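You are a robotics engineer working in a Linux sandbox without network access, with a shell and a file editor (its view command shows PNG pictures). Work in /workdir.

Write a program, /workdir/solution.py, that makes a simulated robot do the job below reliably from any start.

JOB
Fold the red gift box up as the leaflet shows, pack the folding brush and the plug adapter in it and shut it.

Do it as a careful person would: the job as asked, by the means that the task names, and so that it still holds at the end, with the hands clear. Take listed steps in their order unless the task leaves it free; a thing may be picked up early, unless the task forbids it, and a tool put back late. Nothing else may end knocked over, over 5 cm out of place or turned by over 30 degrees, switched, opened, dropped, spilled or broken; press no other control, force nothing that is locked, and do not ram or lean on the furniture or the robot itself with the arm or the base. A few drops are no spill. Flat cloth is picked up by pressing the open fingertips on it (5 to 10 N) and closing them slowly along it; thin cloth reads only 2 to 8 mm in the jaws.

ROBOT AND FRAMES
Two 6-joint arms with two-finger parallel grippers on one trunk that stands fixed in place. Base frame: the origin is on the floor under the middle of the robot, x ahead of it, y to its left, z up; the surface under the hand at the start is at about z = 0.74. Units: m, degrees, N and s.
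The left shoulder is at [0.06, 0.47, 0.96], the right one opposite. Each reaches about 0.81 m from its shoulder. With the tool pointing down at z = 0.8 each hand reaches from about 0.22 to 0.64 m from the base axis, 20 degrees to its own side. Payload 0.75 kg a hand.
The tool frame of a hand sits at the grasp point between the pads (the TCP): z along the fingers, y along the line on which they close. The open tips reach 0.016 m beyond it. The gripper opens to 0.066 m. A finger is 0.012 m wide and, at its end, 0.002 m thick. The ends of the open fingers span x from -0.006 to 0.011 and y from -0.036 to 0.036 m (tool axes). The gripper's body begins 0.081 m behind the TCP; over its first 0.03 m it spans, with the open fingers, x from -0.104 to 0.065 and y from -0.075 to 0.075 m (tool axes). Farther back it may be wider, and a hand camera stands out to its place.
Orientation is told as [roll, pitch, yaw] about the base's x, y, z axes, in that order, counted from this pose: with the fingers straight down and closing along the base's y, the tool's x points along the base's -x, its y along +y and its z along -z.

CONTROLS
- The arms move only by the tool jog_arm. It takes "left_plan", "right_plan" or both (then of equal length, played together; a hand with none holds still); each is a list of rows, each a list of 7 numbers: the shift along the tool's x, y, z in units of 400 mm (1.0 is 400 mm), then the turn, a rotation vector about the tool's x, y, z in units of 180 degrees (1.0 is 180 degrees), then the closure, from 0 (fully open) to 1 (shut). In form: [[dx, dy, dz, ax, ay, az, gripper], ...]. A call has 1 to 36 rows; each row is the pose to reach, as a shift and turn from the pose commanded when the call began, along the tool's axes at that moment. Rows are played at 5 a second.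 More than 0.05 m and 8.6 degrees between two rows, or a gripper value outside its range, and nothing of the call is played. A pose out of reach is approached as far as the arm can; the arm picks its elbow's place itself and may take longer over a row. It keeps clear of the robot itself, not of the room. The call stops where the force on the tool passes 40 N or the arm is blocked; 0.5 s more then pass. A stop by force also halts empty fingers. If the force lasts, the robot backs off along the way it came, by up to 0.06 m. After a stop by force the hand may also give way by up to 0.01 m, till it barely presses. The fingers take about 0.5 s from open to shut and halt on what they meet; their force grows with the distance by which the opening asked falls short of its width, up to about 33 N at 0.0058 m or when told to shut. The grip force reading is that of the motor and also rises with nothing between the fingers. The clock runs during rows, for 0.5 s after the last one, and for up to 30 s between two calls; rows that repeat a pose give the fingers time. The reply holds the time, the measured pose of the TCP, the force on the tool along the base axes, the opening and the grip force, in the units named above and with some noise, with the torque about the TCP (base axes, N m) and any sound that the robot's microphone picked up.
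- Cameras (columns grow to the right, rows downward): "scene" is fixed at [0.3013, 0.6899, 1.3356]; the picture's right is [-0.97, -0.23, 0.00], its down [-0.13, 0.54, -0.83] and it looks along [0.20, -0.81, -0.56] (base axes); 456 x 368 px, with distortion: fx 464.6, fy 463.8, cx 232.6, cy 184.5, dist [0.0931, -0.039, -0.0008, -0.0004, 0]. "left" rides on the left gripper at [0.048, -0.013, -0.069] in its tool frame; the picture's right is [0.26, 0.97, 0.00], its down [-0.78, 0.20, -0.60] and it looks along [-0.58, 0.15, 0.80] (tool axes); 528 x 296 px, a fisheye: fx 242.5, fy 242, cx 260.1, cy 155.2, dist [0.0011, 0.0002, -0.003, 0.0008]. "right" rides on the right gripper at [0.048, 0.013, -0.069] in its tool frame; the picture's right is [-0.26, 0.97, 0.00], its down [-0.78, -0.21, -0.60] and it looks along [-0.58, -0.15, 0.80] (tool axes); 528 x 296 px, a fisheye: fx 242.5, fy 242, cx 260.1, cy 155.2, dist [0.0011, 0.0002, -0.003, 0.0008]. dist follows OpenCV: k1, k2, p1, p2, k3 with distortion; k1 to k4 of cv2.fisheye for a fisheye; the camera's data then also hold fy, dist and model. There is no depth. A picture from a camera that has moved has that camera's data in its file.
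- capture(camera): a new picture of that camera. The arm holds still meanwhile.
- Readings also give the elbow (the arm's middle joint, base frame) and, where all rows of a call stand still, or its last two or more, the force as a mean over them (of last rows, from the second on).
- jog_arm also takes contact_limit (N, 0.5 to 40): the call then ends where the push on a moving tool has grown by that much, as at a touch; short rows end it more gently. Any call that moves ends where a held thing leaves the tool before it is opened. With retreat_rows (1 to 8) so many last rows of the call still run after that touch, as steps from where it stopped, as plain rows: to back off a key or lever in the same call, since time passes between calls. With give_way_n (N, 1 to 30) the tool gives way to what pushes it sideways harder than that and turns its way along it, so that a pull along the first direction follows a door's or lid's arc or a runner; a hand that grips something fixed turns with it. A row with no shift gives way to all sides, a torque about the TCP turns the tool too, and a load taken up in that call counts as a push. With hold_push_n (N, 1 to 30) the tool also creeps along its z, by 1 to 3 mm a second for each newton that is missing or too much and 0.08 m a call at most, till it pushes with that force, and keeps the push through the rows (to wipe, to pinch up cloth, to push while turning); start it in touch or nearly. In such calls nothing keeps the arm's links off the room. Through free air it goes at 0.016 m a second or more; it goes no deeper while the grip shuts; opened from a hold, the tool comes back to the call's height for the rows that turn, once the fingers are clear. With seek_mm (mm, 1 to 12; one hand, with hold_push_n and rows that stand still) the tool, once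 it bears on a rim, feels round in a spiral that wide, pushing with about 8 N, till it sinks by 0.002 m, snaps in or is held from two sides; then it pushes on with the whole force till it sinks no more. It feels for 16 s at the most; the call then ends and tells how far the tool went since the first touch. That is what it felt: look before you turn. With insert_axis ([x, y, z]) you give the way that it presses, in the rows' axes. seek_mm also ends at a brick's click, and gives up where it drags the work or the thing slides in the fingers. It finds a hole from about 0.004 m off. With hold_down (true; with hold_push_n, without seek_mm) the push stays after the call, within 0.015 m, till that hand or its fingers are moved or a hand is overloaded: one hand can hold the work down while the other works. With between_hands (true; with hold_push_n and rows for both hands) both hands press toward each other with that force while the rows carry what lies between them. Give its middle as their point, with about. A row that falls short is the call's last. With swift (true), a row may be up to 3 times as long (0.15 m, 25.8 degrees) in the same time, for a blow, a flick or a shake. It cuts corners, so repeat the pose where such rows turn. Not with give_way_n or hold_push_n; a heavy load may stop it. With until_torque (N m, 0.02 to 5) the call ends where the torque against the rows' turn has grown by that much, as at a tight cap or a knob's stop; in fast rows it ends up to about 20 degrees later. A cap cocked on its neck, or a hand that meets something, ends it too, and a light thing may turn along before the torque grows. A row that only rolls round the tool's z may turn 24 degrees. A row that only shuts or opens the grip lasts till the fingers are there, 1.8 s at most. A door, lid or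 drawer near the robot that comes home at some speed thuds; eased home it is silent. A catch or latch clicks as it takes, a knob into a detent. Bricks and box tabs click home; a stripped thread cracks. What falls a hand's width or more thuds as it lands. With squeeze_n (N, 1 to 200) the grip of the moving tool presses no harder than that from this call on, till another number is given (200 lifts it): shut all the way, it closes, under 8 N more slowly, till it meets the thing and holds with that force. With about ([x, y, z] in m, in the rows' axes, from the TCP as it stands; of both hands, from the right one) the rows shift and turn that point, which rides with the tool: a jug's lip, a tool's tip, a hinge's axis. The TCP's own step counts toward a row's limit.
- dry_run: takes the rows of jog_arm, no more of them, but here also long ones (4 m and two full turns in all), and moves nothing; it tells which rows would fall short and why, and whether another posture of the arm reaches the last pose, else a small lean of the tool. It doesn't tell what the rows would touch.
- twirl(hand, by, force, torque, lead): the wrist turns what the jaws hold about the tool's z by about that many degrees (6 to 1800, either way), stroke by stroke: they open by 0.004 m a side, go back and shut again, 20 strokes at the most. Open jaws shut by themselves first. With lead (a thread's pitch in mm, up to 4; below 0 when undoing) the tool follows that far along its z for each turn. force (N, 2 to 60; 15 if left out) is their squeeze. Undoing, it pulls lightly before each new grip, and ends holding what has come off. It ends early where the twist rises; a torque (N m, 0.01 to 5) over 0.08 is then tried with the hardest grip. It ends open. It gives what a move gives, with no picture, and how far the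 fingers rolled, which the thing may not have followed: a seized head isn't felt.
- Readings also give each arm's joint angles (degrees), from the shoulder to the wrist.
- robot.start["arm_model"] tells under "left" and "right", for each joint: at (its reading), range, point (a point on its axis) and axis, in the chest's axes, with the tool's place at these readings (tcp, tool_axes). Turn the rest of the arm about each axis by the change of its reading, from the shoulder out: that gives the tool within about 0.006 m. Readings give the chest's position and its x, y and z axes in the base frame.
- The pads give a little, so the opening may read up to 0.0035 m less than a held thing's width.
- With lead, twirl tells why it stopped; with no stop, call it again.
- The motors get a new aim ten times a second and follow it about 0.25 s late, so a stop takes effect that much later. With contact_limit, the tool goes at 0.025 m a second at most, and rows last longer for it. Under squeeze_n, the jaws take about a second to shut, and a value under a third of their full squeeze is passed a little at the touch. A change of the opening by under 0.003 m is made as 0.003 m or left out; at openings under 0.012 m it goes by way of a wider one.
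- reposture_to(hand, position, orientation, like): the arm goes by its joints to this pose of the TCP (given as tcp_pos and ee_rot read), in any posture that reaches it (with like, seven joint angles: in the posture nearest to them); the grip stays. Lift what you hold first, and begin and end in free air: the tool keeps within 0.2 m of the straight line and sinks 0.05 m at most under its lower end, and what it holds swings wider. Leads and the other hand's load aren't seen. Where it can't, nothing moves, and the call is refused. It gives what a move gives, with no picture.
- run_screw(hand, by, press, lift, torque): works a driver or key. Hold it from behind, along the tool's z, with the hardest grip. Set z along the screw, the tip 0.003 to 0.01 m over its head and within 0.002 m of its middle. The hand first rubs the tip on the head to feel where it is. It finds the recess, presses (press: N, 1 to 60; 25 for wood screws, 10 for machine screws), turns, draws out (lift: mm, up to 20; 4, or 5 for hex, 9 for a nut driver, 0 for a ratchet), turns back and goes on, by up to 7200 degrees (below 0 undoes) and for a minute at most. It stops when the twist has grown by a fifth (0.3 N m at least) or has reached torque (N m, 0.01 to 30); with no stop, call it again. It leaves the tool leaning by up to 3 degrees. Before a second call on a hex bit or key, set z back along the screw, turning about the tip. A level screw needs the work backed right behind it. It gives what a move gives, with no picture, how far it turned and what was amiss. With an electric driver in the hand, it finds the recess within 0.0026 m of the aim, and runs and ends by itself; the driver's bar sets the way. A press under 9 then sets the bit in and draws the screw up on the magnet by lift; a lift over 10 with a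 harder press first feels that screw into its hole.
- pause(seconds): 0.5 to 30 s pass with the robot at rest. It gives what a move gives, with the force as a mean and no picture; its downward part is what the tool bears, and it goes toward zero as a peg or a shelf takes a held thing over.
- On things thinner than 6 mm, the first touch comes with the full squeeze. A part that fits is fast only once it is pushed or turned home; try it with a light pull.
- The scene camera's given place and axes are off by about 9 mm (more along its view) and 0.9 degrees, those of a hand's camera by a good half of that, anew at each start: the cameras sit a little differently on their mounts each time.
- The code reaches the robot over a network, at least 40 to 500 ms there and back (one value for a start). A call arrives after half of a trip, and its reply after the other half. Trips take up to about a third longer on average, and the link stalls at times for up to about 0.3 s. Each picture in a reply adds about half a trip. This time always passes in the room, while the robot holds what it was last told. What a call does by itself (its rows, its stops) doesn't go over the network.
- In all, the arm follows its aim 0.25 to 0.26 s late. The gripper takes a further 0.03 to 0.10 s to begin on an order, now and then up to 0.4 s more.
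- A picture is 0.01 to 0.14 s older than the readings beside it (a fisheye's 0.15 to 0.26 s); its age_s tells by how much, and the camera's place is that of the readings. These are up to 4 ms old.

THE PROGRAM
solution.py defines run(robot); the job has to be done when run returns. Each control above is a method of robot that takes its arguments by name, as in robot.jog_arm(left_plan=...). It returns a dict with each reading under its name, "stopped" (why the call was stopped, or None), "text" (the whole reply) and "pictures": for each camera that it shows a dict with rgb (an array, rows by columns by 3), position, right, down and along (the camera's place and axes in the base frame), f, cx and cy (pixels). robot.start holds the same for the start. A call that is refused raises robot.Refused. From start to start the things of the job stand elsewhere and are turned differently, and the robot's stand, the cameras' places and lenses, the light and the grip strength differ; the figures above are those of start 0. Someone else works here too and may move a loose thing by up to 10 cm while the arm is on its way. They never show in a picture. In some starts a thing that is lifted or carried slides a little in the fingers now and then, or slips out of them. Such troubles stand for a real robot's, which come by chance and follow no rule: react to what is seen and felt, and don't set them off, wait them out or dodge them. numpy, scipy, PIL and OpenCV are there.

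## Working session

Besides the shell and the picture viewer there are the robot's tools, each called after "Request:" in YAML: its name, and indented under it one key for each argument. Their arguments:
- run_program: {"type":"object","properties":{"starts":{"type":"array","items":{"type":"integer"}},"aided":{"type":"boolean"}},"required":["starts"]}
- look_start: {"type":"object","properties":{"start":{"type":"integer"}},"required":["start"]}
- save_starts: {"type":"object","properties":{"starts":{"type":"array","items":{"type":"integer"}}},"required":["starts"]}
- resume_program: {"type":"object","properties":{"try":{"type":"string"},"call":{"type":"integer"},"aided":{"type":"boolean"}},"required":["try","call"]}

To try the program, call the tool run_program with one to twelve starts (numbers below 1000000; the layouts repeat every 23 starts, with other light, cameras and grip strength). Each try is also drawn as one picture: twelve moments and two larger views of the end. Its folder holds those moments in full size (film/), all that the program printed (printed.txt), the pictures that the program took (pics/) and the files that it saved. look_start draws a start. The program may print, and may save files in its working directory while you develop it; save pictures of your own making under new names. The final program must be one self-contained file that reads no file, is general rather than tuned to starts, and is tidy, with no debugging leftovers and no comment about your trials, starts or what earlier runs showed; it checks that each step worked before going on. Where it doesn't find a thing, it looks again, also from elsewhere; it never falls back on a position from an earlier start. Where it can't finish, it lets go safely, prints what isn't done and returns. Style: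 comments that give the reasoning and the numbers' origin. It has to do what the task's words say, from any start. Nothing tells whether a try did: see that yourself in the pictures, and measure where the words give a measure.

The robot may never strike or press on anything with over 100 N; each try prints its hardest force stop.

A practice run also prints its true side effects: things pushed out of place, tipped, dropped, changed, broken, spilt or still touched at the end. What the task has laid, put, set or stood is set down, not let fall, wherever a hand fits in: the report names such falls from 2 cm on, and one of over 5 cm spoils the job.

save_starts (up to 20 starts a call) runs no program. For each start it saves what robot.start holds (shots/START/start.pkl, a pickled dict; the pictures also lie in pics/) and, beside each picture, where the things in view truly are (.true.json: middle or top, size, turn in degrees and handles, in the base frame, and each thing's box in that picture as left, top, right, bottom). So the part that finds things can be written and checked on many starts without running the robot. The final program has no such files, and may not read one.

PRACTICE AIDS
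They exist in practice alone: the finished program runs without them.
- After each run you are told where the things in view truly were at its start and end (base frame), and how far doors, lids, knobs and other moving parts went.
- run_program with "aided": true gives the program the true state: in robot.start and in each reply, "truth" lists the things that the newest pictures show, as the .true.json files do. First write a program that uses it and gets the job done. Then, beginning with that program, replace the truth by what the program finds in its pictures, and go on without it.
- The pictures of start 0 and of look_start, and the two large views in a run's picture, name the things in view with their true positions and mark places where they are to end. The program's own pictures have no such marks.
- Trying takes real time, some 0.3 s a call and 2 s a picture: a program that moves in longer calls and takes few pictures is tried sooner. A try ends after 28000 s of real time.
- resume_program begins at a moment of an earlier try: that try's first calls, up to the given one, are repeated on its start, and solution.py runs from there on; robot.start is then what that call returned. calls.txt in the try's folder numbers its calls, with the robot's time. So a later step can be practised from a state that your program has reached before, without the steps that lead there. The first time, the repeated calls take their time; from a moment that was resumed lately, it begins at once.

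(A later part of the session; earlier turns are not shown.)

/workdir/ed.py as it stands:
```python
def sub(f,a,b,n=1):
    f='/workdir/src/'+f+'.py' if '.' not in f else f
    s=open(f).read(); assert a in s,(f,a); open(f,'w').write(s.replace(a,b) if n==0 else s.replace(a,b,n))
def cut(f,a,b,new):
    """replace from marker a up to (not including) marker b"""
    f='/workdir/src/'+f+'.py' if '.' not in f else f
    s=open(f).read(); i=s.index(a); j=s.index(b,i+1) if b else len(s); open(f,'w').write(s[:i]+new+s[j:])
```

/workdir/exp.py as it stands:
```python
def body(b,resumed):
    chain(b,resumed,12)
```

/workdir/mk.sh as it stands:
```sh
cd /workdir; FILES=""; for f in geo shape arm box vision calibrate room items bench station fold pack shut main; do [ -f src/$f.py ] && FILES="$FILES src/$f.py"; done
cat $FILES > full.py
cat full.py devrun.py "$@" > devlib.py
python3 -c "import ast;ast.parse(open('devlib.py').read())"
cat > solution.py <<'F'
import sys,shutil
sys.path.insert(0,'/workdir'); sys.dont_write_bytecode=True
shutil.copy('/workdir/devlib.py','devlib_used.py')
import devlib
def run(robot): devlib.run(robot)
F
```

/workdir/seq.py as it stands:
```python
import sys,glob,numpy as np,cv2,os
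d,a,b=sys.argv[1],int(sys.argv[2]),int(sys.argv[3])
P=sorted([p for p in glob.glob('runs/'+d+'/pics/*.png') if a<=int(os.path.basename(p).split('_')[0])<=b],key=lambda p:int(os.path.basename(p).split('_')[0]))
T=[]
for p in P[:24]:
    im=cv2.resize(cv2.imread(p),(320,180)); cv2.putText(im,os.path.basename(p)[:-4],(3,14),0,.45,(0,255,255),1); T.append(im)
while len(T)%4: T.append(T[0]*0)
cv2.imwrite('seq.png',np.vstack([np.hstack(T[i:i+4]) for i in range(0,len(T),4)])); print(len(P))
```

View /workdir/mont.png

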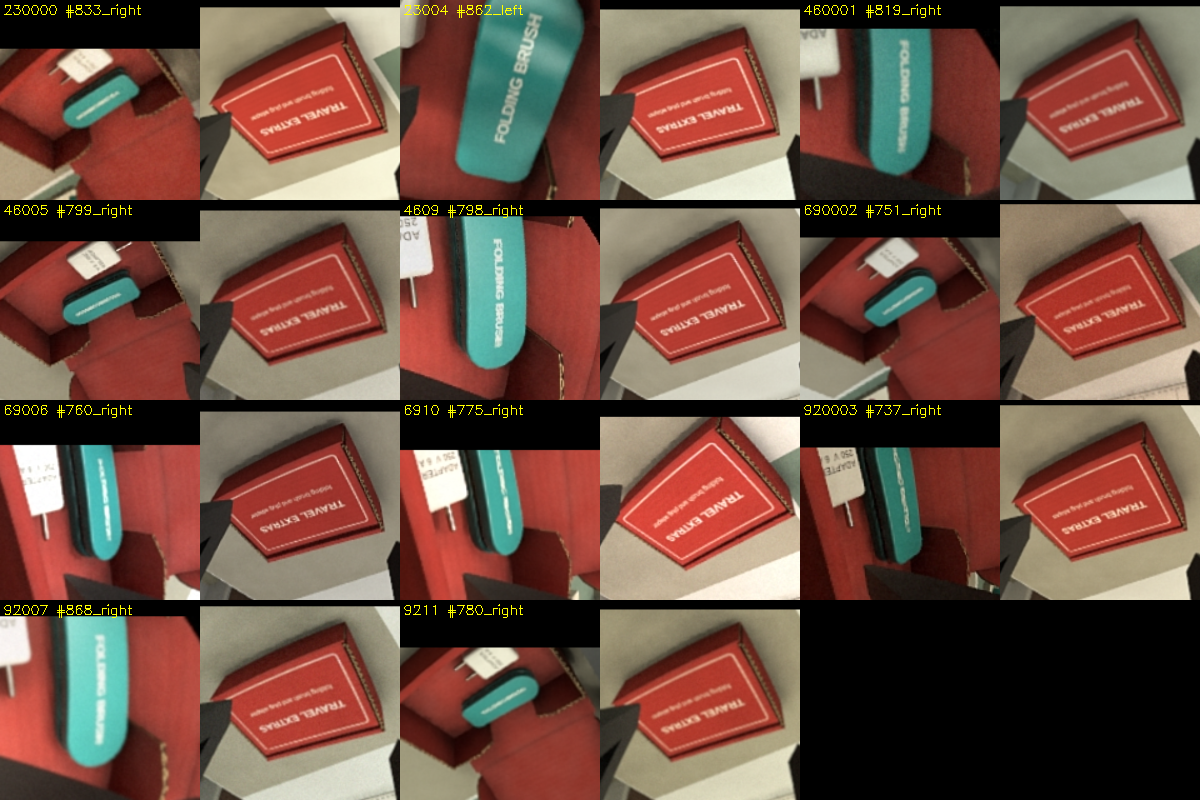

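```bash
cd /workdir && sed -n 2322,2345p full.py; python seq.py 114_start23004 855 895; python - <<'E'
import cv2
im=cv2.imread('/workdir/seq.png'); cv2.imwrite('/workdir/seq.png',im[:360])
E
```

```text
def crease_lid(bench, _):
    """Bend the lid's crease a little, so that it and not the back wall gives when the lid is shut.

    One hand clamps the front wall. The other leads the lid's end round, which keeps the box from tipping.
    With a bend much over 35 degrees the back wall would lag behind, and the wings would come down on the ears.
    """
    box = bench.box
    keys = [(box["back"] - 10, 0), (65, 0), (88, 0), (90, 18), (90, 30 + 4 * bench.failures), (45, 14)]

    def path(spin, keys):
        return np.array([over_corner(box, spin, *key) for key in keys])

    # Leaning out by 42 degrees, the clamp stays clear of the flap.
    clamps = [straddle(move(0, -63, 50) @ turn(2, -90), -42, 24, spin, -12) for spin in SPINS]
    arm, spin, hold = bench.station([Way(spin, path(spin, keys), 18) for spin in SPINS],
                                    [Way(None, np.array([T @ move(0, 0, -35), T]), 26) for T in clamps])
    holder = bench.other(arm)
    bench.approach(holder, hold.poses[0], 36)
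    bench.work(holder, hold.poses[1])
    if bench.grip(holder, holder.goal, 8, push=1) < 5:
        raise Trouble("the front wall was missed")
    bench.approach(arm, path(spin, keys)[0], 18)
8
```

View /workdir/seq.png

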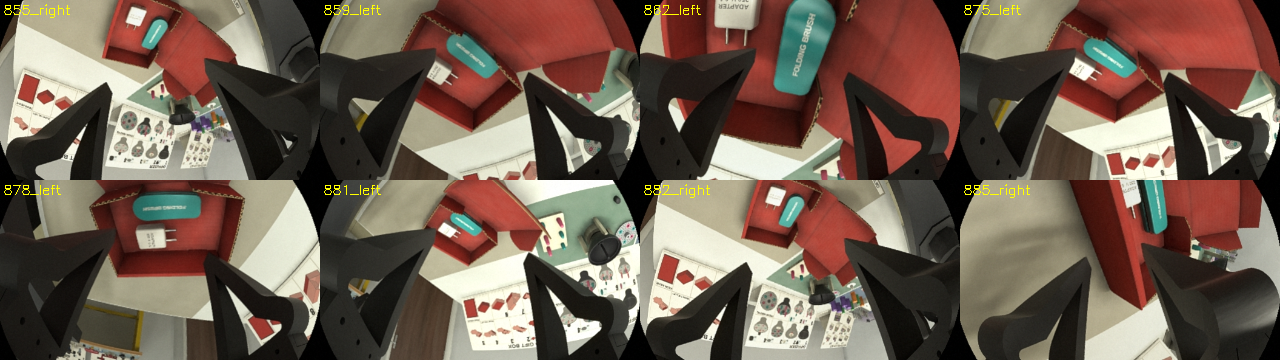

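```bash
cd /workdir && sleep 570; wc -l m5.txt
```

```text
56 m5.txt
```

```bash
cd /workdir && cat > e.py <<'E'
from ed import *
sub('shut','(90, 30 + 4 * bench.failures)','(90, min(30 + 4 * bench.failures, 50))')
E
python e.py; sleep 560; wc -l m5.txt
```

```text
112 m5.txt
```

```bash
cd /workdir && for i in $(seq 57); do pgrep -f mc3.py >/dev/null || break; sleep 10; done; wc -l m5.txt; grep -c " ok " m5.txt; grep "FAIL\|{" m5.txt | sed 's/|0.*\(J([^)]*)\)/\1/' | cut -c1-420
```

```text
144 m5.txt
138
1001 107_start30 ok 24s shifts 13 low -2/4 J(437,37,-91){the left arm cannot follow its path @work/go}|1L(350,47,-90)R|2pR(350,53,-87)(344,48,-91)L(325,-42,-51)R(319,-113,-29)pR|3(322,-107,-12)Rp|4(325,-74,2)Rp|5|6L(326,-71,-19)L|7(295,-48,-20)pLI484,-214 503,-97|8RR|9Lp|10(366,29,60)(386,52,80)L|11L
1002 107_start32 ok 15s shifts 7 low 10/12 J(404,-170,-2){the left arm cannot follow its path @stand_up/stroke/work/go}(399,-109,1)L|7(296,-7,1)pLI591,119 601,-134|8LR|9Lp|10(385,50,80)L|11L
1009 085_start1 ok 22s shifts 7 low 7/-2 J(365,-30,-23)p{the right arm has no free way @stand_up/approach/reach}R(419,-55,-18)pR|1pRp(404,-45,-32)R|2pLRR(334,-65,-50)R|3(369,-39,-11)Rp|4Rp|5|6LL|7pLI512,-168 622,91|8R(341,-45,10)(342,-48,10)R~p568,136~L|9Lp|10(385,53,81)L|11L
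1016 088_start10 FAIL 23s shifts 3 low 6/17 J(363,-167,-11)R|3Rp|4Rp|5|6(337,-168,11)L(324,-271,-20)pRpp|7p(308,4,-0)pLI651,138 626,-283|8{the folding brush lies where no hand can @fetch}{the folding brush lies where no hand can @fetch}{the folding brush lies where no hand can @fetch}{the folding brush lies where no hand can @fetch}
1023 089_start5 FAIL 11s shifts 4 low 12/22 J(335,-56,-17)I687,63 593,-225|8{the folding brush lies where no hand can @fetch}{the folding brush lies where no hand can @fetch}{the folding brush lies where no hand can @fetch}{the folding brush lies where no hand can @fetch}
1029 094_start15 ok 16s shifts 5 low 7/-1 J(389,-20,19){the right arm cannot follow its path @work/go}p(369,9,23)L|1pLL|2LpLR(349,-49,19)R|3(396,-41,18)Rp|4Rp|5|6L(396,-27,0)L|7pLI651,76 666,-93|8~f596,171~L~p597,-151~R|9Lp|10(385,49,80)L|11L
1035 099_start19 FAIL 15s shifts 9 low 13/-3 J(376,-185,19)(400,-110,1)L|7(339,9,0)pLI658,16 654,-265|8{the folding brush lies where no hand can @fetch}{the folding brush lies where no hand can @fetch}{the folding brush lies where no hand can @fetch}{the folding brush lies where no hand can @fetch}
1037 099_start21 ok 21s shifts 7 low 4/11 J(357,-186,-12)p{the left arm has no free way @stand_up/approach/reach}(338,-169,10)L(401,-107,-0)L|7(312,-7,-0)pLI652,-94 499,-239|8~f599,-139~RR|9Lp|10(384,49,79)L|11L
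1066 088_start4 ok 22s shifts 10 low -0/-3 J(348,-50,19)p{the left arm has no free way @stand_up/approach/reach}(325,-11,15)L(388,-74,21)R|1Rp(342,15,21)L|2LR(337,-28,21)R(376,16,20)pL|3(403,2,21)Rp|4Rp|5|6(400,12,30)L(444,26,130)R|7(324,52,-160)pRI591,185 606,-15|8L~p541,-128~R|9Rp|10(382,49,80)L|11L
1088 106_start2 ok 15s shifts 6 low 2/13 J(366,-72,11){the left arm cannot follow its path @work/go}I553,-66 569,-197|8RR|9Lp|10(385,53,80)L|11L
1101 107_start36 FAIL 16s shifts 7 low 7/-33 J(289,-195,-9)pp|7(311,10,-0)LI668,-164 663,-9|8~f578,-164~R{the plug adapter lies where no hand can  @fetch}{the plug adapter lies where no hand can  @fetch}{the plug adapter lies where no hand can  @fetch}{the plug adapter lies where no hand can  @fetch}
1118 089_start4 ok 15s shifts 11 low 5/-2 J(362,-52,18)p{the left arm has no free way @stand_up/approach/reach}(342,-5,19)L(349,-16,18)(393,-70,20)R|1R(341,-7,18)L|2LRR(349,-35,22)(391,-32,28)pL|3(423,-69,29)Rp|4(387,-51,30)Rp|5|6L(430,-129,10)pL|7(327,12,-0)LI506,142 627,-23|8L~p558,-81~R|9Lp|10(389,48,81)L|11L
1124 094_start14 FAIL 9s shifts 4 low 7/21 J(314,-95,-3)(401,-84,-1)R|1pR(380,-84,0)R|2RpRR(347,-3,-0)L|3Rp|4Rp|5|6L(399,-25,0)L|7pLI675,17 686,-255|8{the folding brush lies where no hand can @fetch}{the folding brush lies where no hand can @fetch}{the folding brush lies where no hand can @fetch}{the folding brush lies where no hand can @fetch}
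1125 094_start15 FAIL 15s shifts 8 low -1/0 J(373,71,17)|4(377,50,19)Rp|5|6Lp(399,13,0)L|7pLI559,41 660,5|8p(358,-12,10)L~f536,60~L{the plug adapter lies where no hand can  @fetch}{the plug adapter lies where no hand can  @fetch}{the plug adapter lies where no hand can  @fetch}{the plug adapter lies where no hand can  @fetch}
1133 099_start21 ok 15s shifts 8 low 7/2 J(390,-130,-19){the left arm cannot follow its path @work/go}|7(309,-69,-21)pLI628,-66 491,-216|8~f562,-90~RR|9Lp|10(367,21,58)(383,51,79)L|11L
```

```bash
cd /workdir && sh mk.sh exp.py; cp full.py solution.py; awk 'length>120' solution.py | wc -l; python -m pyflakes solution.py 2>&1 | head; diff final_v1.py solution.py | head -150; python3 -c "print([23*(300+17*k)+l for k,l in enumerate([8]+list(range(12,23)))]); print([23*(9000+131*k)+l for k,l in enumerate(range(12))])"
```

```text
0
python3.13: No module named pyflakes
8a9
> from heapq import heappop, heappush
1377a1379,1400
> def detour(start, places, room, nearest, goals, free):
>     """The stops on a way over a grid of places (x, y, yaw) to one of the goals, by Dijkstra's search; or None."""
>     steps = np.array(list(product((-1, 0, 1), repeat=3)))
>     queue, reached = [(0, k, []) for k in sorted(nearest)], set()
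>     while queue:
>         cost, k, route = heappop(queue)
>         if k in reached or not free(places[route[-1]] if route else start, places[k]):
>             continue
>         reached.add(k)
>         route = route + [k]
>         if k in goals:
>             stops, route = [start], places[route]
>             while len(route):     # each stop takes a new grip, so corners are cut where they can be
>                 last = next(n for n in reversed(range(len(route))) if free(stops[-1], route[n]))
>                 stops, route = stops + [route[last]], route[last + 1:]
>             return stops[1:]
>         around = np.ravel_multi_index((np.unravel_index(k, room.shape) + steps).T, room.shape, ("clip", "clip", "wrap"))
>         for n, length, spare in zip(around, np.linalg.norm(steps, axis=1), room.flat[around]):
>             if spare > 0 and n not in reached:
>                 heappush(queue, (cost + length * (1 + 10 / spare), n, route))
> 
> 
1436,1439d1458
<         def cost_from(place):
<             turning = np.abs(wrap(yaw - place["yaw"])) / (10 if box.locked else 4)
<             return np.hypot(x - place["x"], y - place["y"]) / 25 + turning
< 
1441,1444c1460,1464
<         yaws = range(-180, 180, 10) if wall_grips(box) else [box["yaw"]]
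<         x, y, yaw = np.array(list(product(range(250, 460, 15), range(-290, 200, 20), yaws))).T
<         places, cost, now = box.but(x=x, y=y, yaw=yaw).pose, cost_from(box), np.minimum(margins(box.pose), 0)
<         room, best, blocked = np.zeros(len(places)), (-np.inf, None), (-np.inf, None)
---
>         axes = range(250, 460, 15), range(-290, 200, 20), range(-180, 180, 10) if wall_grips(box) else [box["yaw"]]
>         x, y, yaw = np.array(list(product(*axes))).T
>         cost = np.hypot(x - box["x"], y - box["y"]) / 25 + np.abs(wrap(yaw - box["yaw"])) / (10 if box.locked else 4)
>         places, now = box.but(x=x, y=y, yaw=yaw).pose, np.minimum(margins(box.pose), 0)
>         room, best, blocked = np.zeros(len(places)), (-np.inf, None), set()
1458,1464c1478,1482
<                     elif plan and plan.merit - price > blocked[0]:
<                         blocked = plan.merit - price, places[k]
<         if best[1] is None and blocked[1] is not None:
<             # There is no straight way, so the box goes by a roomy place between.
<             detours = np.argsort(cost + cost_from(box.at(blocked[1])) - np.minimum(room, 20) / 4)
<             return next(([via, blocked[1]] for via in places[detours[room[detours] > 0][:600]]
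<                          if free(via, blocked[1]) and free(box.pose, via)), None)
---
>                     elif plan:
>                         blocked.add(k)
>         if best[1] is None and blocked:
>             nearest = [k for k in np.argsort(cost) if room[k] > 0][:30]
>             return detour(box.pose, places, room.reshape([len(axis) for axis in axes]), nearest, blocked, free)
1517,1519c1535,1540
<             if places := self.better_place(options, scenery):
<                 self.shift_box(places[0], scenery)
<             elif not make_room(self, options):
---
>             places = self.better_place(options, scenery)
>             stops = len(places) if places else np.inf
>             # Sliding an item aside is safer than threading the box past it by several stops.
>             if stops > 2 and make_room(self, options, stops):
>                 continue
>             if not places:
1520a1542
>             self.shift_box(places[0], scenery)
1588c1610
<             if self.failures > 5 or tries > 12:
---
>             if self.failures > 8 or tries > 16:
2125,2126c2147,2148
< def make_room(bench, options):
<     """Slide an item out of the way that keeps the box from a good place. Tells whether that could be done."""
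---
> def make_room(bench, options, stops):
>     """Slide an item aside so that the box gets to a good place by fewer stops. Tells whether that could be done."""
2130c2152
<         if not places:
---
>         if not places or len(places) >= stops:
2136,2144c2158,2169
<         for item in group:
<             def room(T):
<                 return distance[cells_of(item_points(item, T))].min()
< 
<             if room(bench.items[item.name]) < 20:
<                 item = locate(bench, item)
<                 if plan := plan_slide(bench, item, with_box(bench, bench.scenery(item)), lambda T: room(T) > 30):
<                     slide(bench, item, *plan)
<                     return True
---
> 
>         def room(item, T):
>             return distance[cells_of(item_points(item, T))].min()
> 
>         crowding = [locate(bench, item) for item in group if room(item, bench.items[item.name]) < 20]
>         plans = [plan_slide(bench, item, with_box(bench, bench.scenery(item)), lambda T: room(item, T) > 30)
>                  for item in crowding]
>         for item, plan in zip(crowding, plans):
>             # Moving only one of two is worth a try only where the box has no way at all.
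>             if plan and (all(plans) or stops == np.inf):
>                 slide(bench, item, *plan)
>                 return True
2306c2331
<     keys = [(box["back"] - 10, 0), (65, 0), (88, 0), (90, 18), (90, 30 + 4 * bench.failures), (45, 14)]
---
>     keys = [(box["back"] - 10, 0), (65, 0), (88, 0), (90, 18), (90, min(30 + 4 * bench.failures, 50)), (45, 14)]
[6908, 7303, 7695, 8087, 8479, 8871, 9263, 9655, 10047, 10439, 10831, 11223]
[207000, 210014, 213028, 216042, 219056, 222070, 225084, 228098, 231112, 234126, 237140, 240154]
```

Request:
run_program:
  starts: [6908,7303,7695,8087,8479,8871,9263,9655,10047,10439,10831,11223]

```text
start 6908: the program ran to its end; ended at 1734 s after 848 calls; force stops 0; side effects: none; picture: runs/117_start6908/film.png
truly, at the start (base frame, m): red gift box middle [0.355, -0.144, 0.741], turned 2.0 degrees; folding brush middle [0.575, -0.019, 0.75], turned 47.0 degrees; red gift box inside top [0.355, -0.142, 0.743], turned 2.0 degrees; plug adapter middle [0.59, -0.214, 0.751], turned -128.0 degrees; lamp lens middle [0.437, 0.635, 0.753], turned -90.0 degrees; medium roller middle [0.509, 0.634, 0.771], turned -90.0 degrees; small roller middle [0.437, 0.759, 0.771], turned -90.0 degrees; heat dial middle [0.437, 0.696, 0.748], turned -50.0 degrees; small roller middle [0.509, 0.696, 0.771], turned -90.0 degrees; red gift box inner wall middle [0.362, -0.302, 0.741], turned to -0.0 degrees (shut 90.0, open 0.0); air baffle middle [0.47, 0.535, 0.752], turned -90.0 degrees; medium roller middle [0.509, 0.759, 0.771], turned -90.0 degrees; red gift box wall top middle [0.361, -0.271, 0.741], turned to -0.0 degrees (shut 90.0, open 0.0); red gift box front wall middle [0.359, -0.239, 0.741],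 turned to -0.0 degrees (shut 90.0, open 0.0); large roller middle [0.581, 0.634, 0.771], turned -90.0 degrees; large roller middle [0.581, 0.696, 0.771], turned -90.0 degrees
truly, at the end (base frame, m): red gift box right back ear middle [0.342, 0.12, 0.77], turned to 89.5 degrees (shut 90.0, open 0.0); red gift box left lid wing middle [0.379, -0.037, 0.777], turned to 88.2 degrees (shut 90.0, open 0.0); red gift box right lid wing middle [0.405, 0.137, 0.777], turned to 88.2 degrees (shut 90.0, open 0.0); red gift box left back ear middle [0.324, -0.003, 0.77], turned to 89.5 degrees (shut 90.0, open 0.0); red gift box left side middle [0.383, -0.041, 0.77], turned to 89.7 degrees (shut 90.0, open 0.0); red gift box lid middle [0.389, 0.051, 0.798], turned to 92.7 degrees (shut 90.0, open 0.0); red gift box right side middle [0.409, 0.14, 0.77], turned to 89.5 degrees (shut 90.0, open 0.0); red gift box back wall middle [0.329, 0.059, 0.77], turned to 87.8 degrees (shut 90.0, open 0.0); red gift box wall top middle [0.459, 0.04, 0.799], turned to 80.2 degrees (shut 90.0, open 0.0); short finger middle [0.465, 0.195, 0.76], turned -90.0 degrees; long finger middle [0.465, 0.245, 0.766], turned -90.0 degrees; red gift box inner wall middle [0.455, 0.041, 0.772], turned to 99.0 degrees (shut 90.0, open 0.0); red gift box front wall middle [0.462, 0.04, 0.77], turned to 89.6 degrees (shut 90.0, open 0.0); long finger middle [0.515, 0.195, 0.766], turned -90.0 degrees; short finger middle [0.515, 0.245, 0.76], turned -90.0 degrees; long finger middle [0.565, 0.195, 0.766], turned -90.0 degrees
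truly, parts that move: red gift box inner wall turns from 90 (shut) to 0 (open) degrees: -0 at the start, -0 to 109.7 on the way, 99 at the end; red gift box wall top turns from 90 (shut) to 0 (open) degrees: -0 at the start, -0.1 to 98.4 on the way, 80.2 at the end; red gift box front wall turns from 90 (shut) to 0 (open) degrees: -0 at the start, -0 to 90.5 on the way, 89.6 at the end; red gift box left front ear turns from 90 (shut) to 0 (open) degrees: -0 at the start, -29.4 to 149 on the way, 89.6 at the end; red gift box left side turns from 90 (shut) to 0 (open) degrees: -0 at the start, -0 to 149 on the way, 89.7 at the end; red gift box left back ear turns from 90 (shut) to 0 (open) degrees: 0 at the start, -29.8 to 149.4 on the way, 89.5 at the end; red gift box back wall turns from 90 (shut) to 0 (open) degrees: -0 at the start, -2.7 to 90.4 on the way, 87.8 at the end; red gift box left lid wing turns from 90 (shut) to 0 (open) degrees: 0 at the start, 0 to 124.9 on the way, 88.2 at the end
Starting the step over: the folding brush is not where it was.
The box is folded, packed and shut.

start 7303: the program ran to its end; ended at 1536 s after 858 calls; force stops 0; side effects: none; picture: runs/117_start7303/film.png
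truly, at the start (base frame, m): red gift box middle [0.303, -0.046, 0.741], turned 10.0 degrees; folding brush middle [0.555, 0.018, 0.75], turned -65.0 degrees; red gift box inside top [0.303, -0.044, 0.743], turned 10.0 degrees; plug adapter middle [0.511, -0.109, 0.751], turned 166.0 degrees; red gift box inner wall middle [0.33, -0.202, 0.741], turned to -0.0 degrees (shut 90.0, open 0.0); red gift box wall top middle [0.325, -0.171, 0.741], turned to -0.0 degrees (shut 90.0, open 0.0); red gift box front wall middle [0.319, -0.14, 0.741], turned to -0.0 degrees (shut 90.0, open 0.0); red gift box right lid wing middle [0.377, 0.158, 0.741], turned to 0.0 degrees (shut 90.0, open 0.0); red gift box right back ear middle [0.405, 0.066, 0.741], turned to 0.0 degrees (shut 90.0, open 0.0); red gift box lid middle [0.271, 0.136, 0.741], turned to -0.0 degrees (shut 90.0, open 0.0); red gift box back wall middle [0.287, 0.048, 0.741], turned to -0.0 degrees (shut 90.0, open 0.0); red gift box right front ear middle [0.437, -0.117, 0.741], turned to -0.0 degrees (shut 90.0, open 0.0); red gift box lid flap middle [0.257, 0.22, 0.741], turned to -0.0 degrees (shut 90.0, open 0.0); red gift box right side middle [0.422, -0.026, 0.741], turned to -0.0 degrees (shut 90.0, open 0.0); short finger middle [0.465, 0.245, 0.76], turned -90.0 degrees; red gift box left front ear middle [0.201, -0.158, 0.741], turned to -0.0 degrees (shut 90.0, open 0.0)
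truly, at the end (base frame, m): red gift box left lid wing middle [0.39, -0.036, 0.777], turned to 88.2 degrees (shut 90.0, open 0.0); red gift box left side middle [0.394, -0.04, 0.77], turned to 89.8 degrees (shut 90.0, open 0.0); red gift box left back ear middle [0.336, 0.0, 0.77], turned to 89.5 degrees (shut 90.0, open 0.0); red gift box right lid wing middle [0.42, 0.137, 0.777], turned to 88.2 degrees (shut 90.0, open 0.0); red gift box lid middle [0.402, 0.051, 0.798], turned to 92.9 degrees (shut 90.0, open 0.0); red gift box back wall middle [0.343, 0.062, 0.77], turned to 87.8 degrees (shut 90.0, open 0.0); red gift box right side middle [0.425, 0.14, 0.77], turned to 89.5 degrees (shut 90.0, open 0.0); red gift box wall top middle [0.472, 0.039, 0.799], turned to 81.5 degrees (shut 90.0, open 0.0); short finger middle [0.465, 0.245, 0.76], turned -90.0 degrees; red gift box inner wall middle [0.468, 0.04, 0.771], turned to 97.7 degrees (shut 90.0, open 0.0); red gift box front wall middle [0.475, 0.038, 0.77], turned to 89.6 degrees (shut 90.0, open 0.0); long finger middle [0.465, 0.295, 0.766], turned -90.0 degrees; long finger middle [0.515, 0.245, 0.766], turned -90.0 degrees; short finger middle [0.515, 0.295, 0.76], turned -90.0 degrees; long finger middle [0.565, 0.245, 0.766], turned -90.0 degrees; short finger middle [0.565, 0.295, 0.76], turned -90.0 degrees
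truly, parts that move: red gift box inner wall turns from 90 (shut) to 0 (open) degrees: -0 at the start, -0 to 109.2 on the way, 97.7 at the end; red gift box wall top turns from 90 (shut) to 0 (open) degrees: -0 at the start, -0.1 to 98.5 on the way, 81.5 at the end; red gift box front wall turns from 90 (shut) to 0 (open) degrees: -0 at the start, -0 to 90.6 on the way, 89.6 at the end; red gift box right lid wing turns from 90 (shut) to 0 (open) degrees: 0 at the start, 0 to 135.2 on the way, 88.2 at the end; red gift box right back ear turns from 90 (shut) to 0 (open) degrees: 0 at the start, -19.1 to 148.5 on the way, 89.5 at the end; red gift box lid turns from 90 (shut) to 0 (open) degrees: -0 at the start, -0.7 to 92.9 on the way, 92.9 at the end; red gift box back wall turns from 90 (shut) to 0 (open) degrees: -0 at the start, -1.2 to 90.4 on the way, 87.8 at the end; red gift box right front ear turns from 90 (shut) to 0 (open) degrees: -0 at the start, -18.9 to 150.4 on the way, 89.6 at the end
The box is folded, packed and shut.

start 7695: the program ran to its end; ended at 1641 s after 800 calls; force stops 0; side effects: none; picture: runs/117_start7695/film.png
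truly, at the start (base frame, m): red gift box middle [0.382, -0.111, 0.741], turned 7.0 degrees; folding brush middle [0.607, -0.176, 0.75], turned -72.0 degrees; red gift box inside top [0.382, -0.109, 0.743], turned 7.0 degrees; red gift box lid middle [0.36, 0.073, 0.741], turned to -0.0 degrees (shut 90.0, open 0.0); red gift box lid flap middle [0.349, 0.158, 0.741], turned to -0.0 degrees (shut 90.0, open 0.0); red gift box back wall middle [0.37, -0.016, 0.741], turned to -0.0 degrees (shut 90.0, open 0.0); red gift box left lid wing middle [0.252, 0.063, 0.741], turned to 0.0 degrees (shut 90.0, open 0.0); red gift box inner wall middle [0.401, -0.268, 0.741], turned to -0.0 degrees (shut 90.0, open 0.0); red gift box wall top middle [0.397, -0.237, 0.741], turned to -0.0 degrees (shut 90.0, open 0.0); red gift box right lid wing middle [0.466, 0.089, 0.741], turned to 0.0 degrees (shut 90.0, open 0.0); red gift box left back ear middle [0.252, -0.033, 0.741], turned to 0.0 degrees (shut 90.0, open 0.0); short finger middle [0.465, 0.195, 0.76], turned -90.0 degrees; red gift box front wall middle [0.394, -0.205, 0.741], turned to -0.0 degrees (shut 90.0, open 0.0); red gift box right back ear middle [0.49, -0.004, 0.741], turned to 0.0 degrees (shut 90.0, open 0.0); red gift box left front ear middle [0.274, -0.217, 0.741], turned to -0.0 degrees (shut 90.0, open 0.0); long finger middle [0.515, 0.195, 0.766], turned -90.0 degrees
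truly, at the end (base frame, m): red gift box right back ear middle [0.34, 0.122, 0.77], turned to 89.5 degrees (shut 90.0, open 0.0); red gift box left lid wing middle [0.382, -0.033, 0.777], turned to 88.2 degrees (shut 90.0, open 0.0); red gift box right lid wing middle [0.402, 0.141, 0.777], turned to 88.2 degrees (shut 90.0, open 0.0); red gift box left back ear middle [0.327, -0.002, 0.77], turned to 89.5 degrees (shut 90.0, open 0.0); red gift box left side middle [0.386, -0.038, 0.77], turned to 90.0 degrees (shut 90.0, open 0.0); red gift box lid middle [0.389, 0.054, 0.798], turned to 93.0 degrees (shut 90.0, open 0.0); red gift box right side middle [0.407, 0.144, 0.77], turned to 89.6 degrees (shut 90.0, open 0.0); red gift box back wall middle [0.329, 0.061, 0.77], turned to 87.8 degrees (shut 90.0, open 0.0); red gift box wall top middle [0.46, 0.046, 0.799], turned to 81.5 degrees (shut 90.0, open 0.0); short finger middle [0.465, 0.195, 0.76], turned -90.0 degrees; long finger middle [0.465, 0.245, 0.766], turned -90.0 degrees; red gift box inner wall middle [0.456, 0.047, 0.771], turned to 97.7 degrees (shut 90.0, open 0.0); red gift box front wall middle [0.463, 0.046, 0.77], turned to 89.6 degrees (shut 90.0, open 0.0); long finger middle [0.515, 0.195, 0.766], turned -90.0 degrees; short finger middle [0.515, 0.245, 0.76], turned -90.0 degrees; long finger middle [0.565, 0.195, 0.766], turned -90.0 degrees
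truly, parts that move: red gift box lid turns from 90 (shut) to 0 (open) degrees: -0 at the start, -0.8 to 93 on the way, 93 at the end; red gift box lid flap turns from 90 (shut) to 0 (open) degrees: -0 at the start, -4.9 to 108.8 on the way, 86.9 at the end; red gift box back wall turns from 90 (shut) to 0 (open) degrees: -0 at the start, -1.1 to 90.4 on the way, 87.8 at the end; red gift box left lid wing turns from 90 (shut) to 0 (open) degrees: 0 at the start, 0 to 124.8 on the way, 88.2 at the end; red gift box inner wall turns from 90 (shut) to 0 (open) degrees: -0 at the start, -0 to 109 on the way, 97.7 at the end; red gift box wall top turns from 90 (shut) to 0 (open) degrees: -0 at the start, -0 to 98.4 on the way, 81.5 at the end; red gift box right lid wing turns from 90 (shut) to 0 (open) degrees: 0 at the start, 0 to 125.2 on the way, 88.2 at the end; red gift box left back ear turns from 90 (shut) to 0 (open) degrees: 0 at the start, -36.7 to 149.6 on the way, 89.5 at the end
The box is folded, packed and shut.

start 8087: the program ran to its end; ended at 1634 s after 788 calls; force stops 0; side effects: none; picture: runs/117_start8087/film.png
truly, at the start (base frame, m): red gift box middle [0.338, -0.085, 0.741], turned -4.0 degrees; folding brush middle [0.579, -0.013, 0.75], turned -112.0 degrees; red gift box inside top [0.338, -0.083, 0.743], turned -4.0 degrees; plug adapter middle [0.652, -0.219, 0.751], turned 24.0 degrees; red gift box wall top middle [0.328, -0.212, 0.741], turned to -0.0 degrees (shut 90.0, open 0.0); red gift box front wall middle [0.331, -0.18, 0.741], turned to -0.0 degrees (shut 90.0, open 0.0); red gift box inner wall middle [0.326, -0.243, 0.741], turned to -0.0 degrees (shut 90.0, open 0.0); red gift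 box right front ear middle [0.451, -0.187, 0.741], turned to -0.0 degrees (shut 90.0, open 0.0); lamp lens middle [0.487, 0.685, 0.753], turned -90.0 degrees; red gift box right side middle [0.458, -0.094, 0.741], turned to -0.0 degrees (shut 90.0, open 0.0); red gift box left front ear middle [0.211, -0.169, 0.741], turned to -0.0 degrees (shut 90.0, open 0.0); heat dial middle [0.487, 0.747, 0.748], turned -50.0 degrees; small roller middle [0.487, 0.809, 0.771], turned -90.0 degrees; medium roller middle [0.559, 0.685, 0.771], turned -90.0 degrees; air baffle middle [0.52, 0.585, 0.752], turned -90.0 degrees; small roller middle [0.559, 0.747, 0.771], turned -90.0 degrees
truly, at the end (base frame, m): red gift box right back ear middle [0.326, 0.122, 0.77], turned to 89.5 degrees (shut 90.0, open 0.0); red gift box left lid wing middle [0.366, -0.034, 0.777], turned to 88.2 degrees (shut 90.0, open 0.0); red gift box right lid wing middle [0.388, 0.14, 0.777], turned to 88.2 degrees (shut 90.0, open 0.0); red gift box left side middle [0.369, -0.038, 0.77], turned to 89.7 degrees (shut 90.0, open 0.0); red gift box left back ear middle [0.31, -0.001, 0.77], turned to 89.5 degrees (shut 90.0, open 0.0); red gift box lid middle [0.374, 0.053, 0.798], turned to 92.6 degrees (shut 90.0, open 0.0); red gift box right side middle [0.393, 0.143, 0.77], turned to 89.5 degrees (shut 90.0, open 0.0); red gift box back wall middle [0.314, 0.061, 0.77], turned to 87.8 degrees (shut 90.0, open 0.0); red gift box wall top middle [0.444, 0.044, 0.799], turned to 80.9 degrees (shut 90.0, open 0.0); red gift box inner wall middle [0.44, 0.045, 0.771], turned to 98.3 degrees (shut 90.0, open 0.0); red gift box front wall middle [0.447, 0.044, 0.77], turned to 89.6 degrees (shut 90.0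, open 0.0); short finger middle [0.515, 0.245, 0.76], turned -90.0 degrees; long finger middle [0.515, 0.295, 0.766], turned -90.0 degrees; long finger middle [0.565, 0.245, 0.766], turned -90.0 degrees; short finger middle [0.565, 0.295, 0.76], turned -90.0 degrees; long finger middle [0.615, 0.245, 0.766], turned -90.0 degrees
truly, parts that move: red gift box wall top turns from 90 (shut) to 0 (open) degrees: -0 at the start, -0 to 98.4 on the way, 80.9 at the end; red gift box front wall turns from 90 (shut) to 0 (open) degrees: -0 at the start, -1.1 to 90.5 on the way, 89.6 at the end; red gift box inner wall turns from 90 (shut) to 0 (open) degrees: -0 at the start, -0 to 108.9 on the way, 98.3 at the end; red gift box right front ear turns from 90 (shut) to 0 (open) degrees: -0 at the start, -19.3 to 149.6 on the way, 89.6 at the end; red gift box right side turns from 90 (shut) to 0 (open) degrees: -0 at the start, -0 to 145.1 on the way, 89.5 at the end; red gift box left front ear turns from 90 (shut) to 0 (open) degrees: -0 at the start, -32.7 to 149.3 on the way, 89.6 at the end; red gift box left side turns from 90 (shut) to 0 (open) degrees: -0 at the start, -0 to 149.8 on the way, 89.7 at the end; red gift box left back ear turns from 90 (shut) to 0 (open) degrees: 0 at the start, -33 to 149.1 on the way, 89.5 at the end
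The box is folded, packed and shut.

start 8479: the program ran to its end; ended at 1537 s after 844 calls; force stops 0; side effects: none; picture: runs/117_start8479/film.png
truly, at the start (base frame, m): red gift box middle [0.376, -0.085, 0.741], turned 27.0 degrees; folding brush middle [0.601, 0.094, 0.75], turned 125.0 degrees; red gift box inside top [0.375, -0.083, 0.743], turned 27.0 degrees; plug adapter middle [0.628, -0.046, 0.751], turned -91.0 degrees; red gift box wall top middle [0.433, -0.198, 0.741], turned to -0.0 degrees (shut 90.0, open 0.0); red gift box front wall middle [0.419, -0.17, 0.741], turned to -0.0 degrees (shut 90.0, open 0.0); red gift box inner wall middle [0.447, -0.227, 0.741], turned to -0.0 degrees (shut 90.0, open 0.0); red gift box left front ear middle [0.31, -0.221, 0.741], turned to -0.0 degrees (shut 90.0, open 0.0); red gift box left side middle [0.269, -0.138, 0.741], turned to -0.0 degrees (shut 90.0, open 0.0); red gift box lid middle [0.293, 0.081, 0.741], turned to -0.0 degrees (shut 90.0, open 0.0); red gift box right lid wing middle [0.388, 0.132, 0.741], turned to 0.0 degrees (shut 90.0, open 0.0); red gift box lid flap middle [0.255, 0.157, 0.741], turned to -0.0 degrees (shut 90.0, open 0.0); red gift box right front ear middle [0.525, -0.114, 0.741], turned to -0.0 degrees (shut 90.0, open 0.0); red gift box back wall middle [0.334, 0.0, 0.741], turned to -0.0 degrees (shut 90.0, open 0.0); red gift box right back ear middle [0.442, 0.052, 0.741], turned to 0.0 degrees (shut 90.0, open 0.0); red gift box right side middle [0.484, -0.031, 0.741], turned to -0.0 degrees (shut 90.0, open 0.0)
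truly, at the end (base frame, m): red gift box right back ear middle [0.334, 0.103, 0.77], turned to 89.5 degrees (shut 90.0, open 0.0); red gift box left lid wing middle [0.37, -0.054, 0.777], turned to 88.1 degrees (shut 90.0, open 0.0); red gift box left back ear middle [0.315, -0.021, 0.77], turned to 89.5 degrees (shut 90.0, open 0.0); red gift box right lid wing middle [0.396, 0.119, 0.777], turned to 88.1 degrees (shut 90.0, open 0.0); red gift box left side middle [0.374, -0.059, 0.77], turned to 89.4 degrees (shut 90.0, open 0.0); red gift box lid middle [0.38, 0.033, 0.798], turned to 92.8 degrees (shut 90.0, open 0.0); red gift box right side middle [0.401, 0.122, 0.77], turned to 89.4 degrees (shut 90.0, open 0.0); red gift box back wall middle [0.32, 0.042, 0.77], turned to 87.8 degrees (shut 90.0, open 0.0); red gift box wall top middle [0.45, 0.022, 0.799], turned to 81.5 degrees (shut 90.0, open 0.0); red gift box lid flap middle [0.442, 0.023, 0.773], turned to 87.0 degrees (shut 90.0, open 0.0); red gift box inner wall middle [0.446, 0.023, 0.771], turned to 97.7 degrees (shut 90.0, open 0.0); red gift box front wall middle [0.453, 0.022, 0.77], turned to 89.6 degrees (shut 90.0, open 0.0); short finger middle [0.515, 0.295, 0.76], turned -90.0 degrees; long finger middle [0.515, 0.345, 0.766], turned -90.0 degrees; long finger middle [0.565, 0.295, 0.766], turned -90.0 degrees; short finger middle [0.565, 0.345, 0.76], turned -90.0 degrees
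truly, parts that move: red gift box wall top turns from 90 (shut) to 0 (open) degrees: -0 at the start, -0.2 to 98.4 on the way, 81.5 at the end; red gift box front wall turns from 90 (shut) to 0 (open) degrees: -0 at the start, -1.6 to 90.5 on the way, 89.6 at the end; red gift box inner wall turns from 90 (shut) to 0 (open) degrees: -0 at the start, -0 to 101.9 on the way, 97.7 at the end; red gift box left front ear turns from 90 (shut) to 0 (open) degrees: -0 at the start, -31.2 to 149.4 on the way, 89.6 at the end; red gift box left side turns from 90 (shut) to 0 (open) degrees: -0 at the start, -0 to 149.4 on the way, 89.4 at the end; red gift box lid turns from 90 (shut) to 0 (open) degrees: -0 at the start, -1.5 to 92.8 on the way, 92.8 at the end; red gift box right lid wing turns from 90 (shut) to 0 (open) degrees: 0 at the start, 0 to 122.5 on the way, 88.1 at the end; red gift box lid flap turns from 90 (shut) to 0 (open) degrees: -0 at the start, -5.7 to 137.6 on the way, 87 at the end
Starting the step over: the plug adapter is not where it was.
The box is folded, packed and shut.

start 8871: the program ran to its end; ended at 1863 s after 837 calls; force stops 0; side effects: none; picture: runs/117_start8871/film.png
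truly, at the start (base frame, m): red gift box middle [0.324, -0.165, 0.741], turned -3.0 degrees; folding brush middle [0.603, 0.085, 0.75], turned 20.0 degrees; red gift box inside top [0.324, -0.164, 0.743], turned -3.0 degrees; plug adapter middle [0.551, -0.192, 0.751], turned -168.0 degrees; red gift box lid flap middle [0.337, 0.105, 0.741], turned to -0.0 degrees (shut 90.0, open 0.0); red gift box lid middle [0.333, 0.02, 0.741], turned to -0.0 degrees (shut 90.0, open 0.0); red gift box right lid wing middle [0.441, 0.018, 0.741], turned to 0.0 degrees (shut 90.0, open 0.0); red gift box left lid wing middle [0.225, 0.028, 0.741], turned to 0.0 degrees (shut 90.0, open 0.0); short finger middle [0.465, 0.195, 0.76], turned -90.0 degrees; red gift box back wall middle [0.328, -0.07, 0.741], turned to -0.0 degrees (shut 90.0, open 0.0); long finger middle [0.465, 0.245, 0.766], turned -90.0 degrees; long finger middle [0.515, 0.195, 0.766], turned -90.0 degrees; red gift box right back ear middle [0.448, -0.078, 0.741], turned to 0.0 degrees (shut 90.0, open 0.0); red gift box left back ear middle [0.208, -0.067, 0.741], turned to 0.0 degrees (shut 90.0, open 0.0); red gift box front wall middle [0.319, -0.26, 0.741], turned to -0.0 degrees (shut 90.0, open 0.0); red gift box wall top middle [0.318, -0.292, 0.741], turned to -0.0 degrees (shut 90.0, open 0.0)
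truly, at the end (base frame, m): red gift box left lid wing middle [0.388, -0.037, 0.778], turned to 88.1 degrees (shut 90.0, open 0.0); red gift box right lid wing middle [0.419, 0.136, 0.778], turned to 88.2 degrees (shut 90.0, open 0.0); red gift box left back ear middle [0.334, -0.001, 0.77], turned to 89.5 degrees (shut 90.0, open 0.0); red gift box left side middle [0.392, -0.041, 0.77], turned to 89.5 degrees (shut 90.0, open 0.0); red gift box lid middle [0.401, 0.05, 0.799], turned to 92.1 degrees (shut 90.0, open 0.0); red gift box back wall middle [0.341, 0.061, 0.77], turned to 87.7 degrees (shut 90.0, open 0.0); red gift box right side middle [0.424, 0.139, 0.77], turned to 89.8 degrees (shut 90.0, open 0.0); red gift box wall top middle [0.47, 0.038, 0.799], turned to 80.7 degrees (shut 90.0, open 0.0); short finger middle [0.465, 0.195, 0.76], turned -90.0 degrees; long finger middle [0.465, 0.245, 0.766], turned -90.0 degrees; red gift box inner wall middle [0.466, 0.039, 0.771], turned to 98.5 degrees (shut 90.0, open 0.0); red gift box front wall middle [0.473, 0.037, 0.77], turned to 89.6 degrees (shut 90.0, open 0.0); long finger middle [0.515, 0.195, 0.766], turned -90.0 degrees; short finger middle [0.515, 0.245, 0.76], turned -90.0 degrees; long finger middle [0.565, 0.195, 0.766], turned -90.0 degrees; short finger middle [0.565, 0.245, 0.76], turned -90.0 degrees
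truly, parts that move: red gift box lid flap turns from 90 (shut) to 0 (open) degrees: -0 at the start, -5.2 to 133.8 on the way, 87.7 at the end; red gift box lid turns from 90 (shut) to 0 (open) degrees: -0 at the start, -1.7 to 92.1 on the way, 92.1 at the end; red gift box right lid wing turns from 90 (shut) to 0 (open) degrees: 0 at the start, 0 to 125.3 on the way, 88.2 at the end; red gift box left lid wing turns from 90 (shut) to 0 (open) degrees: 0 at the start, 0 to 125.2 on the way, 88.1 at the end; red gift box back wall turns from 90 (shut) to 0 (open) degrees: -0 at the start, -1.2 to 90.4 on the way, 87.7 at the end; red gift box right back ear turns from 90 (shut) to 0 (open) degrees: 0 at the start, -40.4 to 148.4 on the way, 89.5 at the end; red gift box left back ear turns from 90 (shut) to 0 (open) degrees: 0 at the start, -33.6 to 148.8 on the way, 89.5 at the end; red gift box front wall turns from 90 (shut) to 0 (open) degrees: -0 at the start, -0 to 90.5 on the way, 89.6 at the end
The box is folded, packed and shut.

start 9263: the program ran to its end; ended at 1814 s after 1022 calls; force stops 0; side effects: none; picture: runs/117_start9263/film.png
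truly, at the start (base frame, m): red gift box middle [0.411, 0.047, 0.741], turned 20.0 degrees; folding brush middle [0.616, 0.161, 0.75], turned 63.0 degrees; red gift box inside top [0.411, 0.048, 0.743], turned 20.0 degrees; plug adapter middle [0.62, -0.147, 0.751], turned -102.0 degrees; red gift box lid middle [0.348, 0.221, 0.741], turned to -0.0 degrees (shut 90.0, open 0.0); red gift box back wall middle [0.379, 0.136, 0.741], turned to -0.0 degrees (shut 90.0, open 0.0); red gift box right lid wing middle [0.449, 0.261, 0.741], turned to 0.0 degrees (shut 90.0, open 0.0); red gift box right back ear middle [0.492, 0.175, 0.741], turned to 0.0 degrees (shut 90.0, open 0.0); red gift box left lid wing middle [0.245, 0.187, 0.741], turned to 0.0 degrees (shut 90.0, open 0.0); red gift box lid flap middle [0.319, 0.301, 0.741], turned to -0.0 degrees (shut 90.0, open 0.0); red gift box left back ear middle [0.267, 0.093, 0.741], turned to 0.0 degrees (shut 90.0, open 0.0); short finger middle [0.515, 0.295, 0.76], turned -90.0 degrees; red gift box right side middle [0.524, 0.088, 0.741], turned to -0.0 degrees (shut 90.0, open 0.0); long finger middle [0.515, 0.345, 0.766], turned -90.0 degrees; red gift box left side middle [0.298, 0.006, 0.741], turned to -0.0 degrees (shut 90.0, open 0.0); long finger middle [0.565, 0.295, 0.766], turned -90.0 degrees
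truly, at the end (base frame, m): red gift box middle [0.472, 0.065, 0.741], turned 86.0 degrees; folding brush middle [0.432, 0.07, 0.753], turned 85.0 degrees; red gift box inside top [0.47, 0.066, 0.743], turned 86.0 degrees; plug adapter middle [0.49, 0.041, 0.754], turned 0.0 degrees; red gift box lid flap middle [0.25, 0.083, 0.855], turned to 38.3 degrees (shut 90.0, open 0.0); red gift box left lid wing middle [0.306, -0.015, 0.81], turned to 74.3 degrees (shut 90.0, open 0.0); red gift box right lid wing middle [0.32, 0.168, 0.811], turned to 80.5 degrees (shut 90.0, open 0.0); red gift box lid middle [0.302, 0.078, 0.793], turned to 27.1 degrees (shut 90.0, open 0.0); red gift box left back ear middle [0.402, 0.009, 0.77], turned to 85.9 degrees (shut 90.0, open 0.0); red gift box right back ear middle [0.412, 0.132, 0.77], turned to 86.4 degrees (shut 90.0, open 0.0); red gift box left side middle [0.465, -0.025, 0.77], turned to 90.8 degrees (shut 90.0, open 0.0); red gift box back wall middle [0.377, 0.073, 0.748], turned to 12.2 degrees (shut 90.0, open 0.0); red gift box right side middle [0.479, 0.156, 0.77], turned to 90.8 degrees (shut 90.0, open 0.0); red gift box wall top middle [0.535, 0.061, 0.799], turned to 80.9 degrees (shut 90.0, open 0.0); red gift box inner wall middle [0.531, 0.061, 0.771], turned to 98.3 degrees (shut 90.0, open 0.0); red gift box front wall middle [0.538, 0.06, 0.77], turned to 89.6 degrees (shut 90.0, open 0.0)
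truly, parts that move: red gift box lid turns from 90 (shut) to 0 (open) degrees: -0 at the start, -1.6 to 63.1 on the way, 27.1 at the end; red gift box back wall turns from 90 (shut) to 0 (open) degrees: -0 at the start, -1.1 to 90.4 on the way, 12.2 at the end; red gift box right lid wing turns from 90 (shut) to 0 (open) degrees: 0 at the start, 0 to 142.5 on the way, 80.5 at the end; red gift box right back ear turns from 90 (shut) to 0 (open) degrees: 0 at the start, -45.8 to 148.8 on the way, 86.4 at the end; red gift box left lid wing turns from 90 (shut) to 0 (open) degrees: 0 at the start, 0 to 133 on the way, 74.3 at the end; red gift box lid flap turns from 90 (shut) to 0 (open) degrees: -0 at the start, -4.3 to 132.9 on the way, 38.3 at the end; red gift box left back ear turns from 90 (shut) to 0 (open) degrees: 0 at the start, -35.3 to 148 on the way, 85.9 at the end; red gift box right side turns from 90 (shut) to 0 (open) degrees: -0 at the start, -0 to 153.6 on the way, 90.8 at the end
Starting the step over: the left arm cannot follow its path.
Starting the step over: the box is not where it was.
Starting the step over: the box is not where it was.
Starting the step over: the box is not where it was.
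Starting the step over: the box is not where it was.
Starting the step over: the box cannot be got to where the next step is within reach.
Starting the step over: the box cannot be got to where the next step is within reach.
Starting the step over: the box cannot be got to where the next step is within reach.
Starting the step over: the box cannot be got to where the next step is within reach.
Giving up: it did not work with: flap, lid, right wing, left wing. Not done: tuck the wings and the flap in; press the lid flush.

start 9655: the program ran to its end; ended at 1683 s after 813 calls; force stops 0; side effects: gift box flap is still touched; picture: runs/117_start9655/film.png
truly, at the start (base frame, m): red gift box middle [0.351, -0.144, 0.741], turned 21.0 degrees; folding brush middle [0.553, 0.026, 0.75], turned 32.0 degrees; red gift box inside top [0.35, -0.142, 0.743], turned 21.0 degrees; plug adapter middle [0.57, -0.083, 0.751], turned -131.0 degrees; red gift box wall top middle [0.397, -0.262, 0.741], turned to -0.0 degrees (shut 90.0, open 0.0); red gift box inner wall middle [0.408, -0.291, 0.741], turned to -0.0 degrees (shut 90.0, open 0.0); red gift box right lid wing middle [0.383, 0.071, 0.741], turned to 0.0 degrees (shut 90.0, open 0.0); red gift box front wall middle [0.385, -0.232, 0.741], turned to -0.0 degrees (shut 90.0, open 0.0); red gift box lid middle [0.284, 0.029, 0.741], turned to -0.0 degrees (shut 90.0, open 0.0); short finger middle [0.465, 0.145, 0.76], turned -90.0 degrees; red gift box lid flap middle [0.253, 0.109, 0.741], turned to -0.0 degrees (shut 90.0, open 0.0); red gift box left front ear middle [0.272, -0.273, 0.741], turned to -0.0 degrees (shut 90.0, open 0.0); long finger middle [0.465, 0.195, 0.766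], turned -90.0 degrees; red gift box right back ear middle [0.429, -0.014, 0.741], turned to 0.0 degrees (shut 90.0, open 0.0); red gift box back wall middle [0.316, -0.055, 0.741], turned to -0.0 degrees (shut 90.0, open 0.0); long finger middle [0.515, 0.145, 0.766], turned -90.0 degrees
truly, at the end (base frame, m): red gift box middle [0.399, 0.009, 0.741], turned 77.0 degrees; plug adapter middle [0.411, -0.017, 0.754], turned -14.0 degrees; red gift box right lid wing middle [0.414, 0.096, 0.823], turned to 87.5 degrees (shut 90.0, open 0.0); red gift box lid flap middle [0.449, -0.003, 0.876], turned to 39.3 degrees (shut 90.0, open 0.0); red gift box right front ear middle [0.475, 0.055, 0.77], turned to 89.6 degrees (shut 90.0, open 0.0); red gift box wall top middle [0.461, -0.005, 0.799], turned to 82.1 degrees (shut 90.0, open 0.0); red gift box lid middle [0.379, 0.014, 0.837], turned to 52.8 degrees (shut 90.0, open 0.0); red gift box right side middle [0.42, 0.098, 0.77], turned to 89.5 degrees (shut 90.0, open 0.0); short finger middle [0.465, 0.145, 0.76], turned -90.0 degrees; long finger middle [0.515, 0.145, 0.766], turned -90.0 degrees; red gift box inner wall middle [0.457, -0.005, 0.771], turned to 97.1 degrees (shut 90.0, open 0.0); red gift box front wall middle [0.464, -0.006, 0.77], turned to 89.6 degrees (shut 90.0, open 0.0); long finger middle [0.565, 0.145, 0.766], turned -90.0 degrees; red gift box right back ear middle [0.351, 0.084, 0.77], turned to 89.5 degrees (shut 90.0, open 0.0); red gift box back wall middle [0.333, 0.024, 0.77], turned to 88.0 degrees (shut 90.0, open 0.0); red gift box left lid wing middle [0.374, -0.075, 0.823], turned to 87.7 degrees (shut 90.0, open 0.0)
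truly, parts that move: red gift box wall top turns from 90 (shut) to 0 (open) degrees: -0 at the start, -0 to 98.4 on the way, 82.1 at the end; red gift box inner wall turns from 90 (shut) to 0 (open) degrees: -0 at the start, -0 to 109.2 on the way, 97.1 at the end; red gift box right lid wing turns from 90 (shut) to 0 (open) degrees: 0 at the start, 0 to 129.2 on the way, 87.5 at the end; red gift box front wall turns from 90 (shut) to 0 (open) degrees: -0 at the start, -0 to 90.5 on the way, 89.6 at the end; red gift box lid turns from 90 (shut) to 0 (open) degrees: -0 at the start, -1.9 to 63.7 on the way, 52.8 at the end; red gift box lid flap turns from 90 (shut) to 0 (open) degrees: -0 at the start, -5.3 to 136.9 on the way, 39.3 at the end; red gift box left front ear turns from 90 (shut) to 0 (open) degrees: -0 at the start, -35.4 to 149.5 on the way, 89.6 at the end; red gift box right back ear turns from 90 (shut) to 0 (open) degrees: 0 at the start, -18.8 to 148.9 on the way, 89.5 at the end
Starting the step over: the left arm has no free way.
Giving up: the left arm has no free way. Not done: tuck the wings and the flap in; press the lid flush.

start 10047: the program ran to its end; ended at 1552 s after 846 calls; force stops 0; side effects: none; picture: runs/117_start10047/film.png
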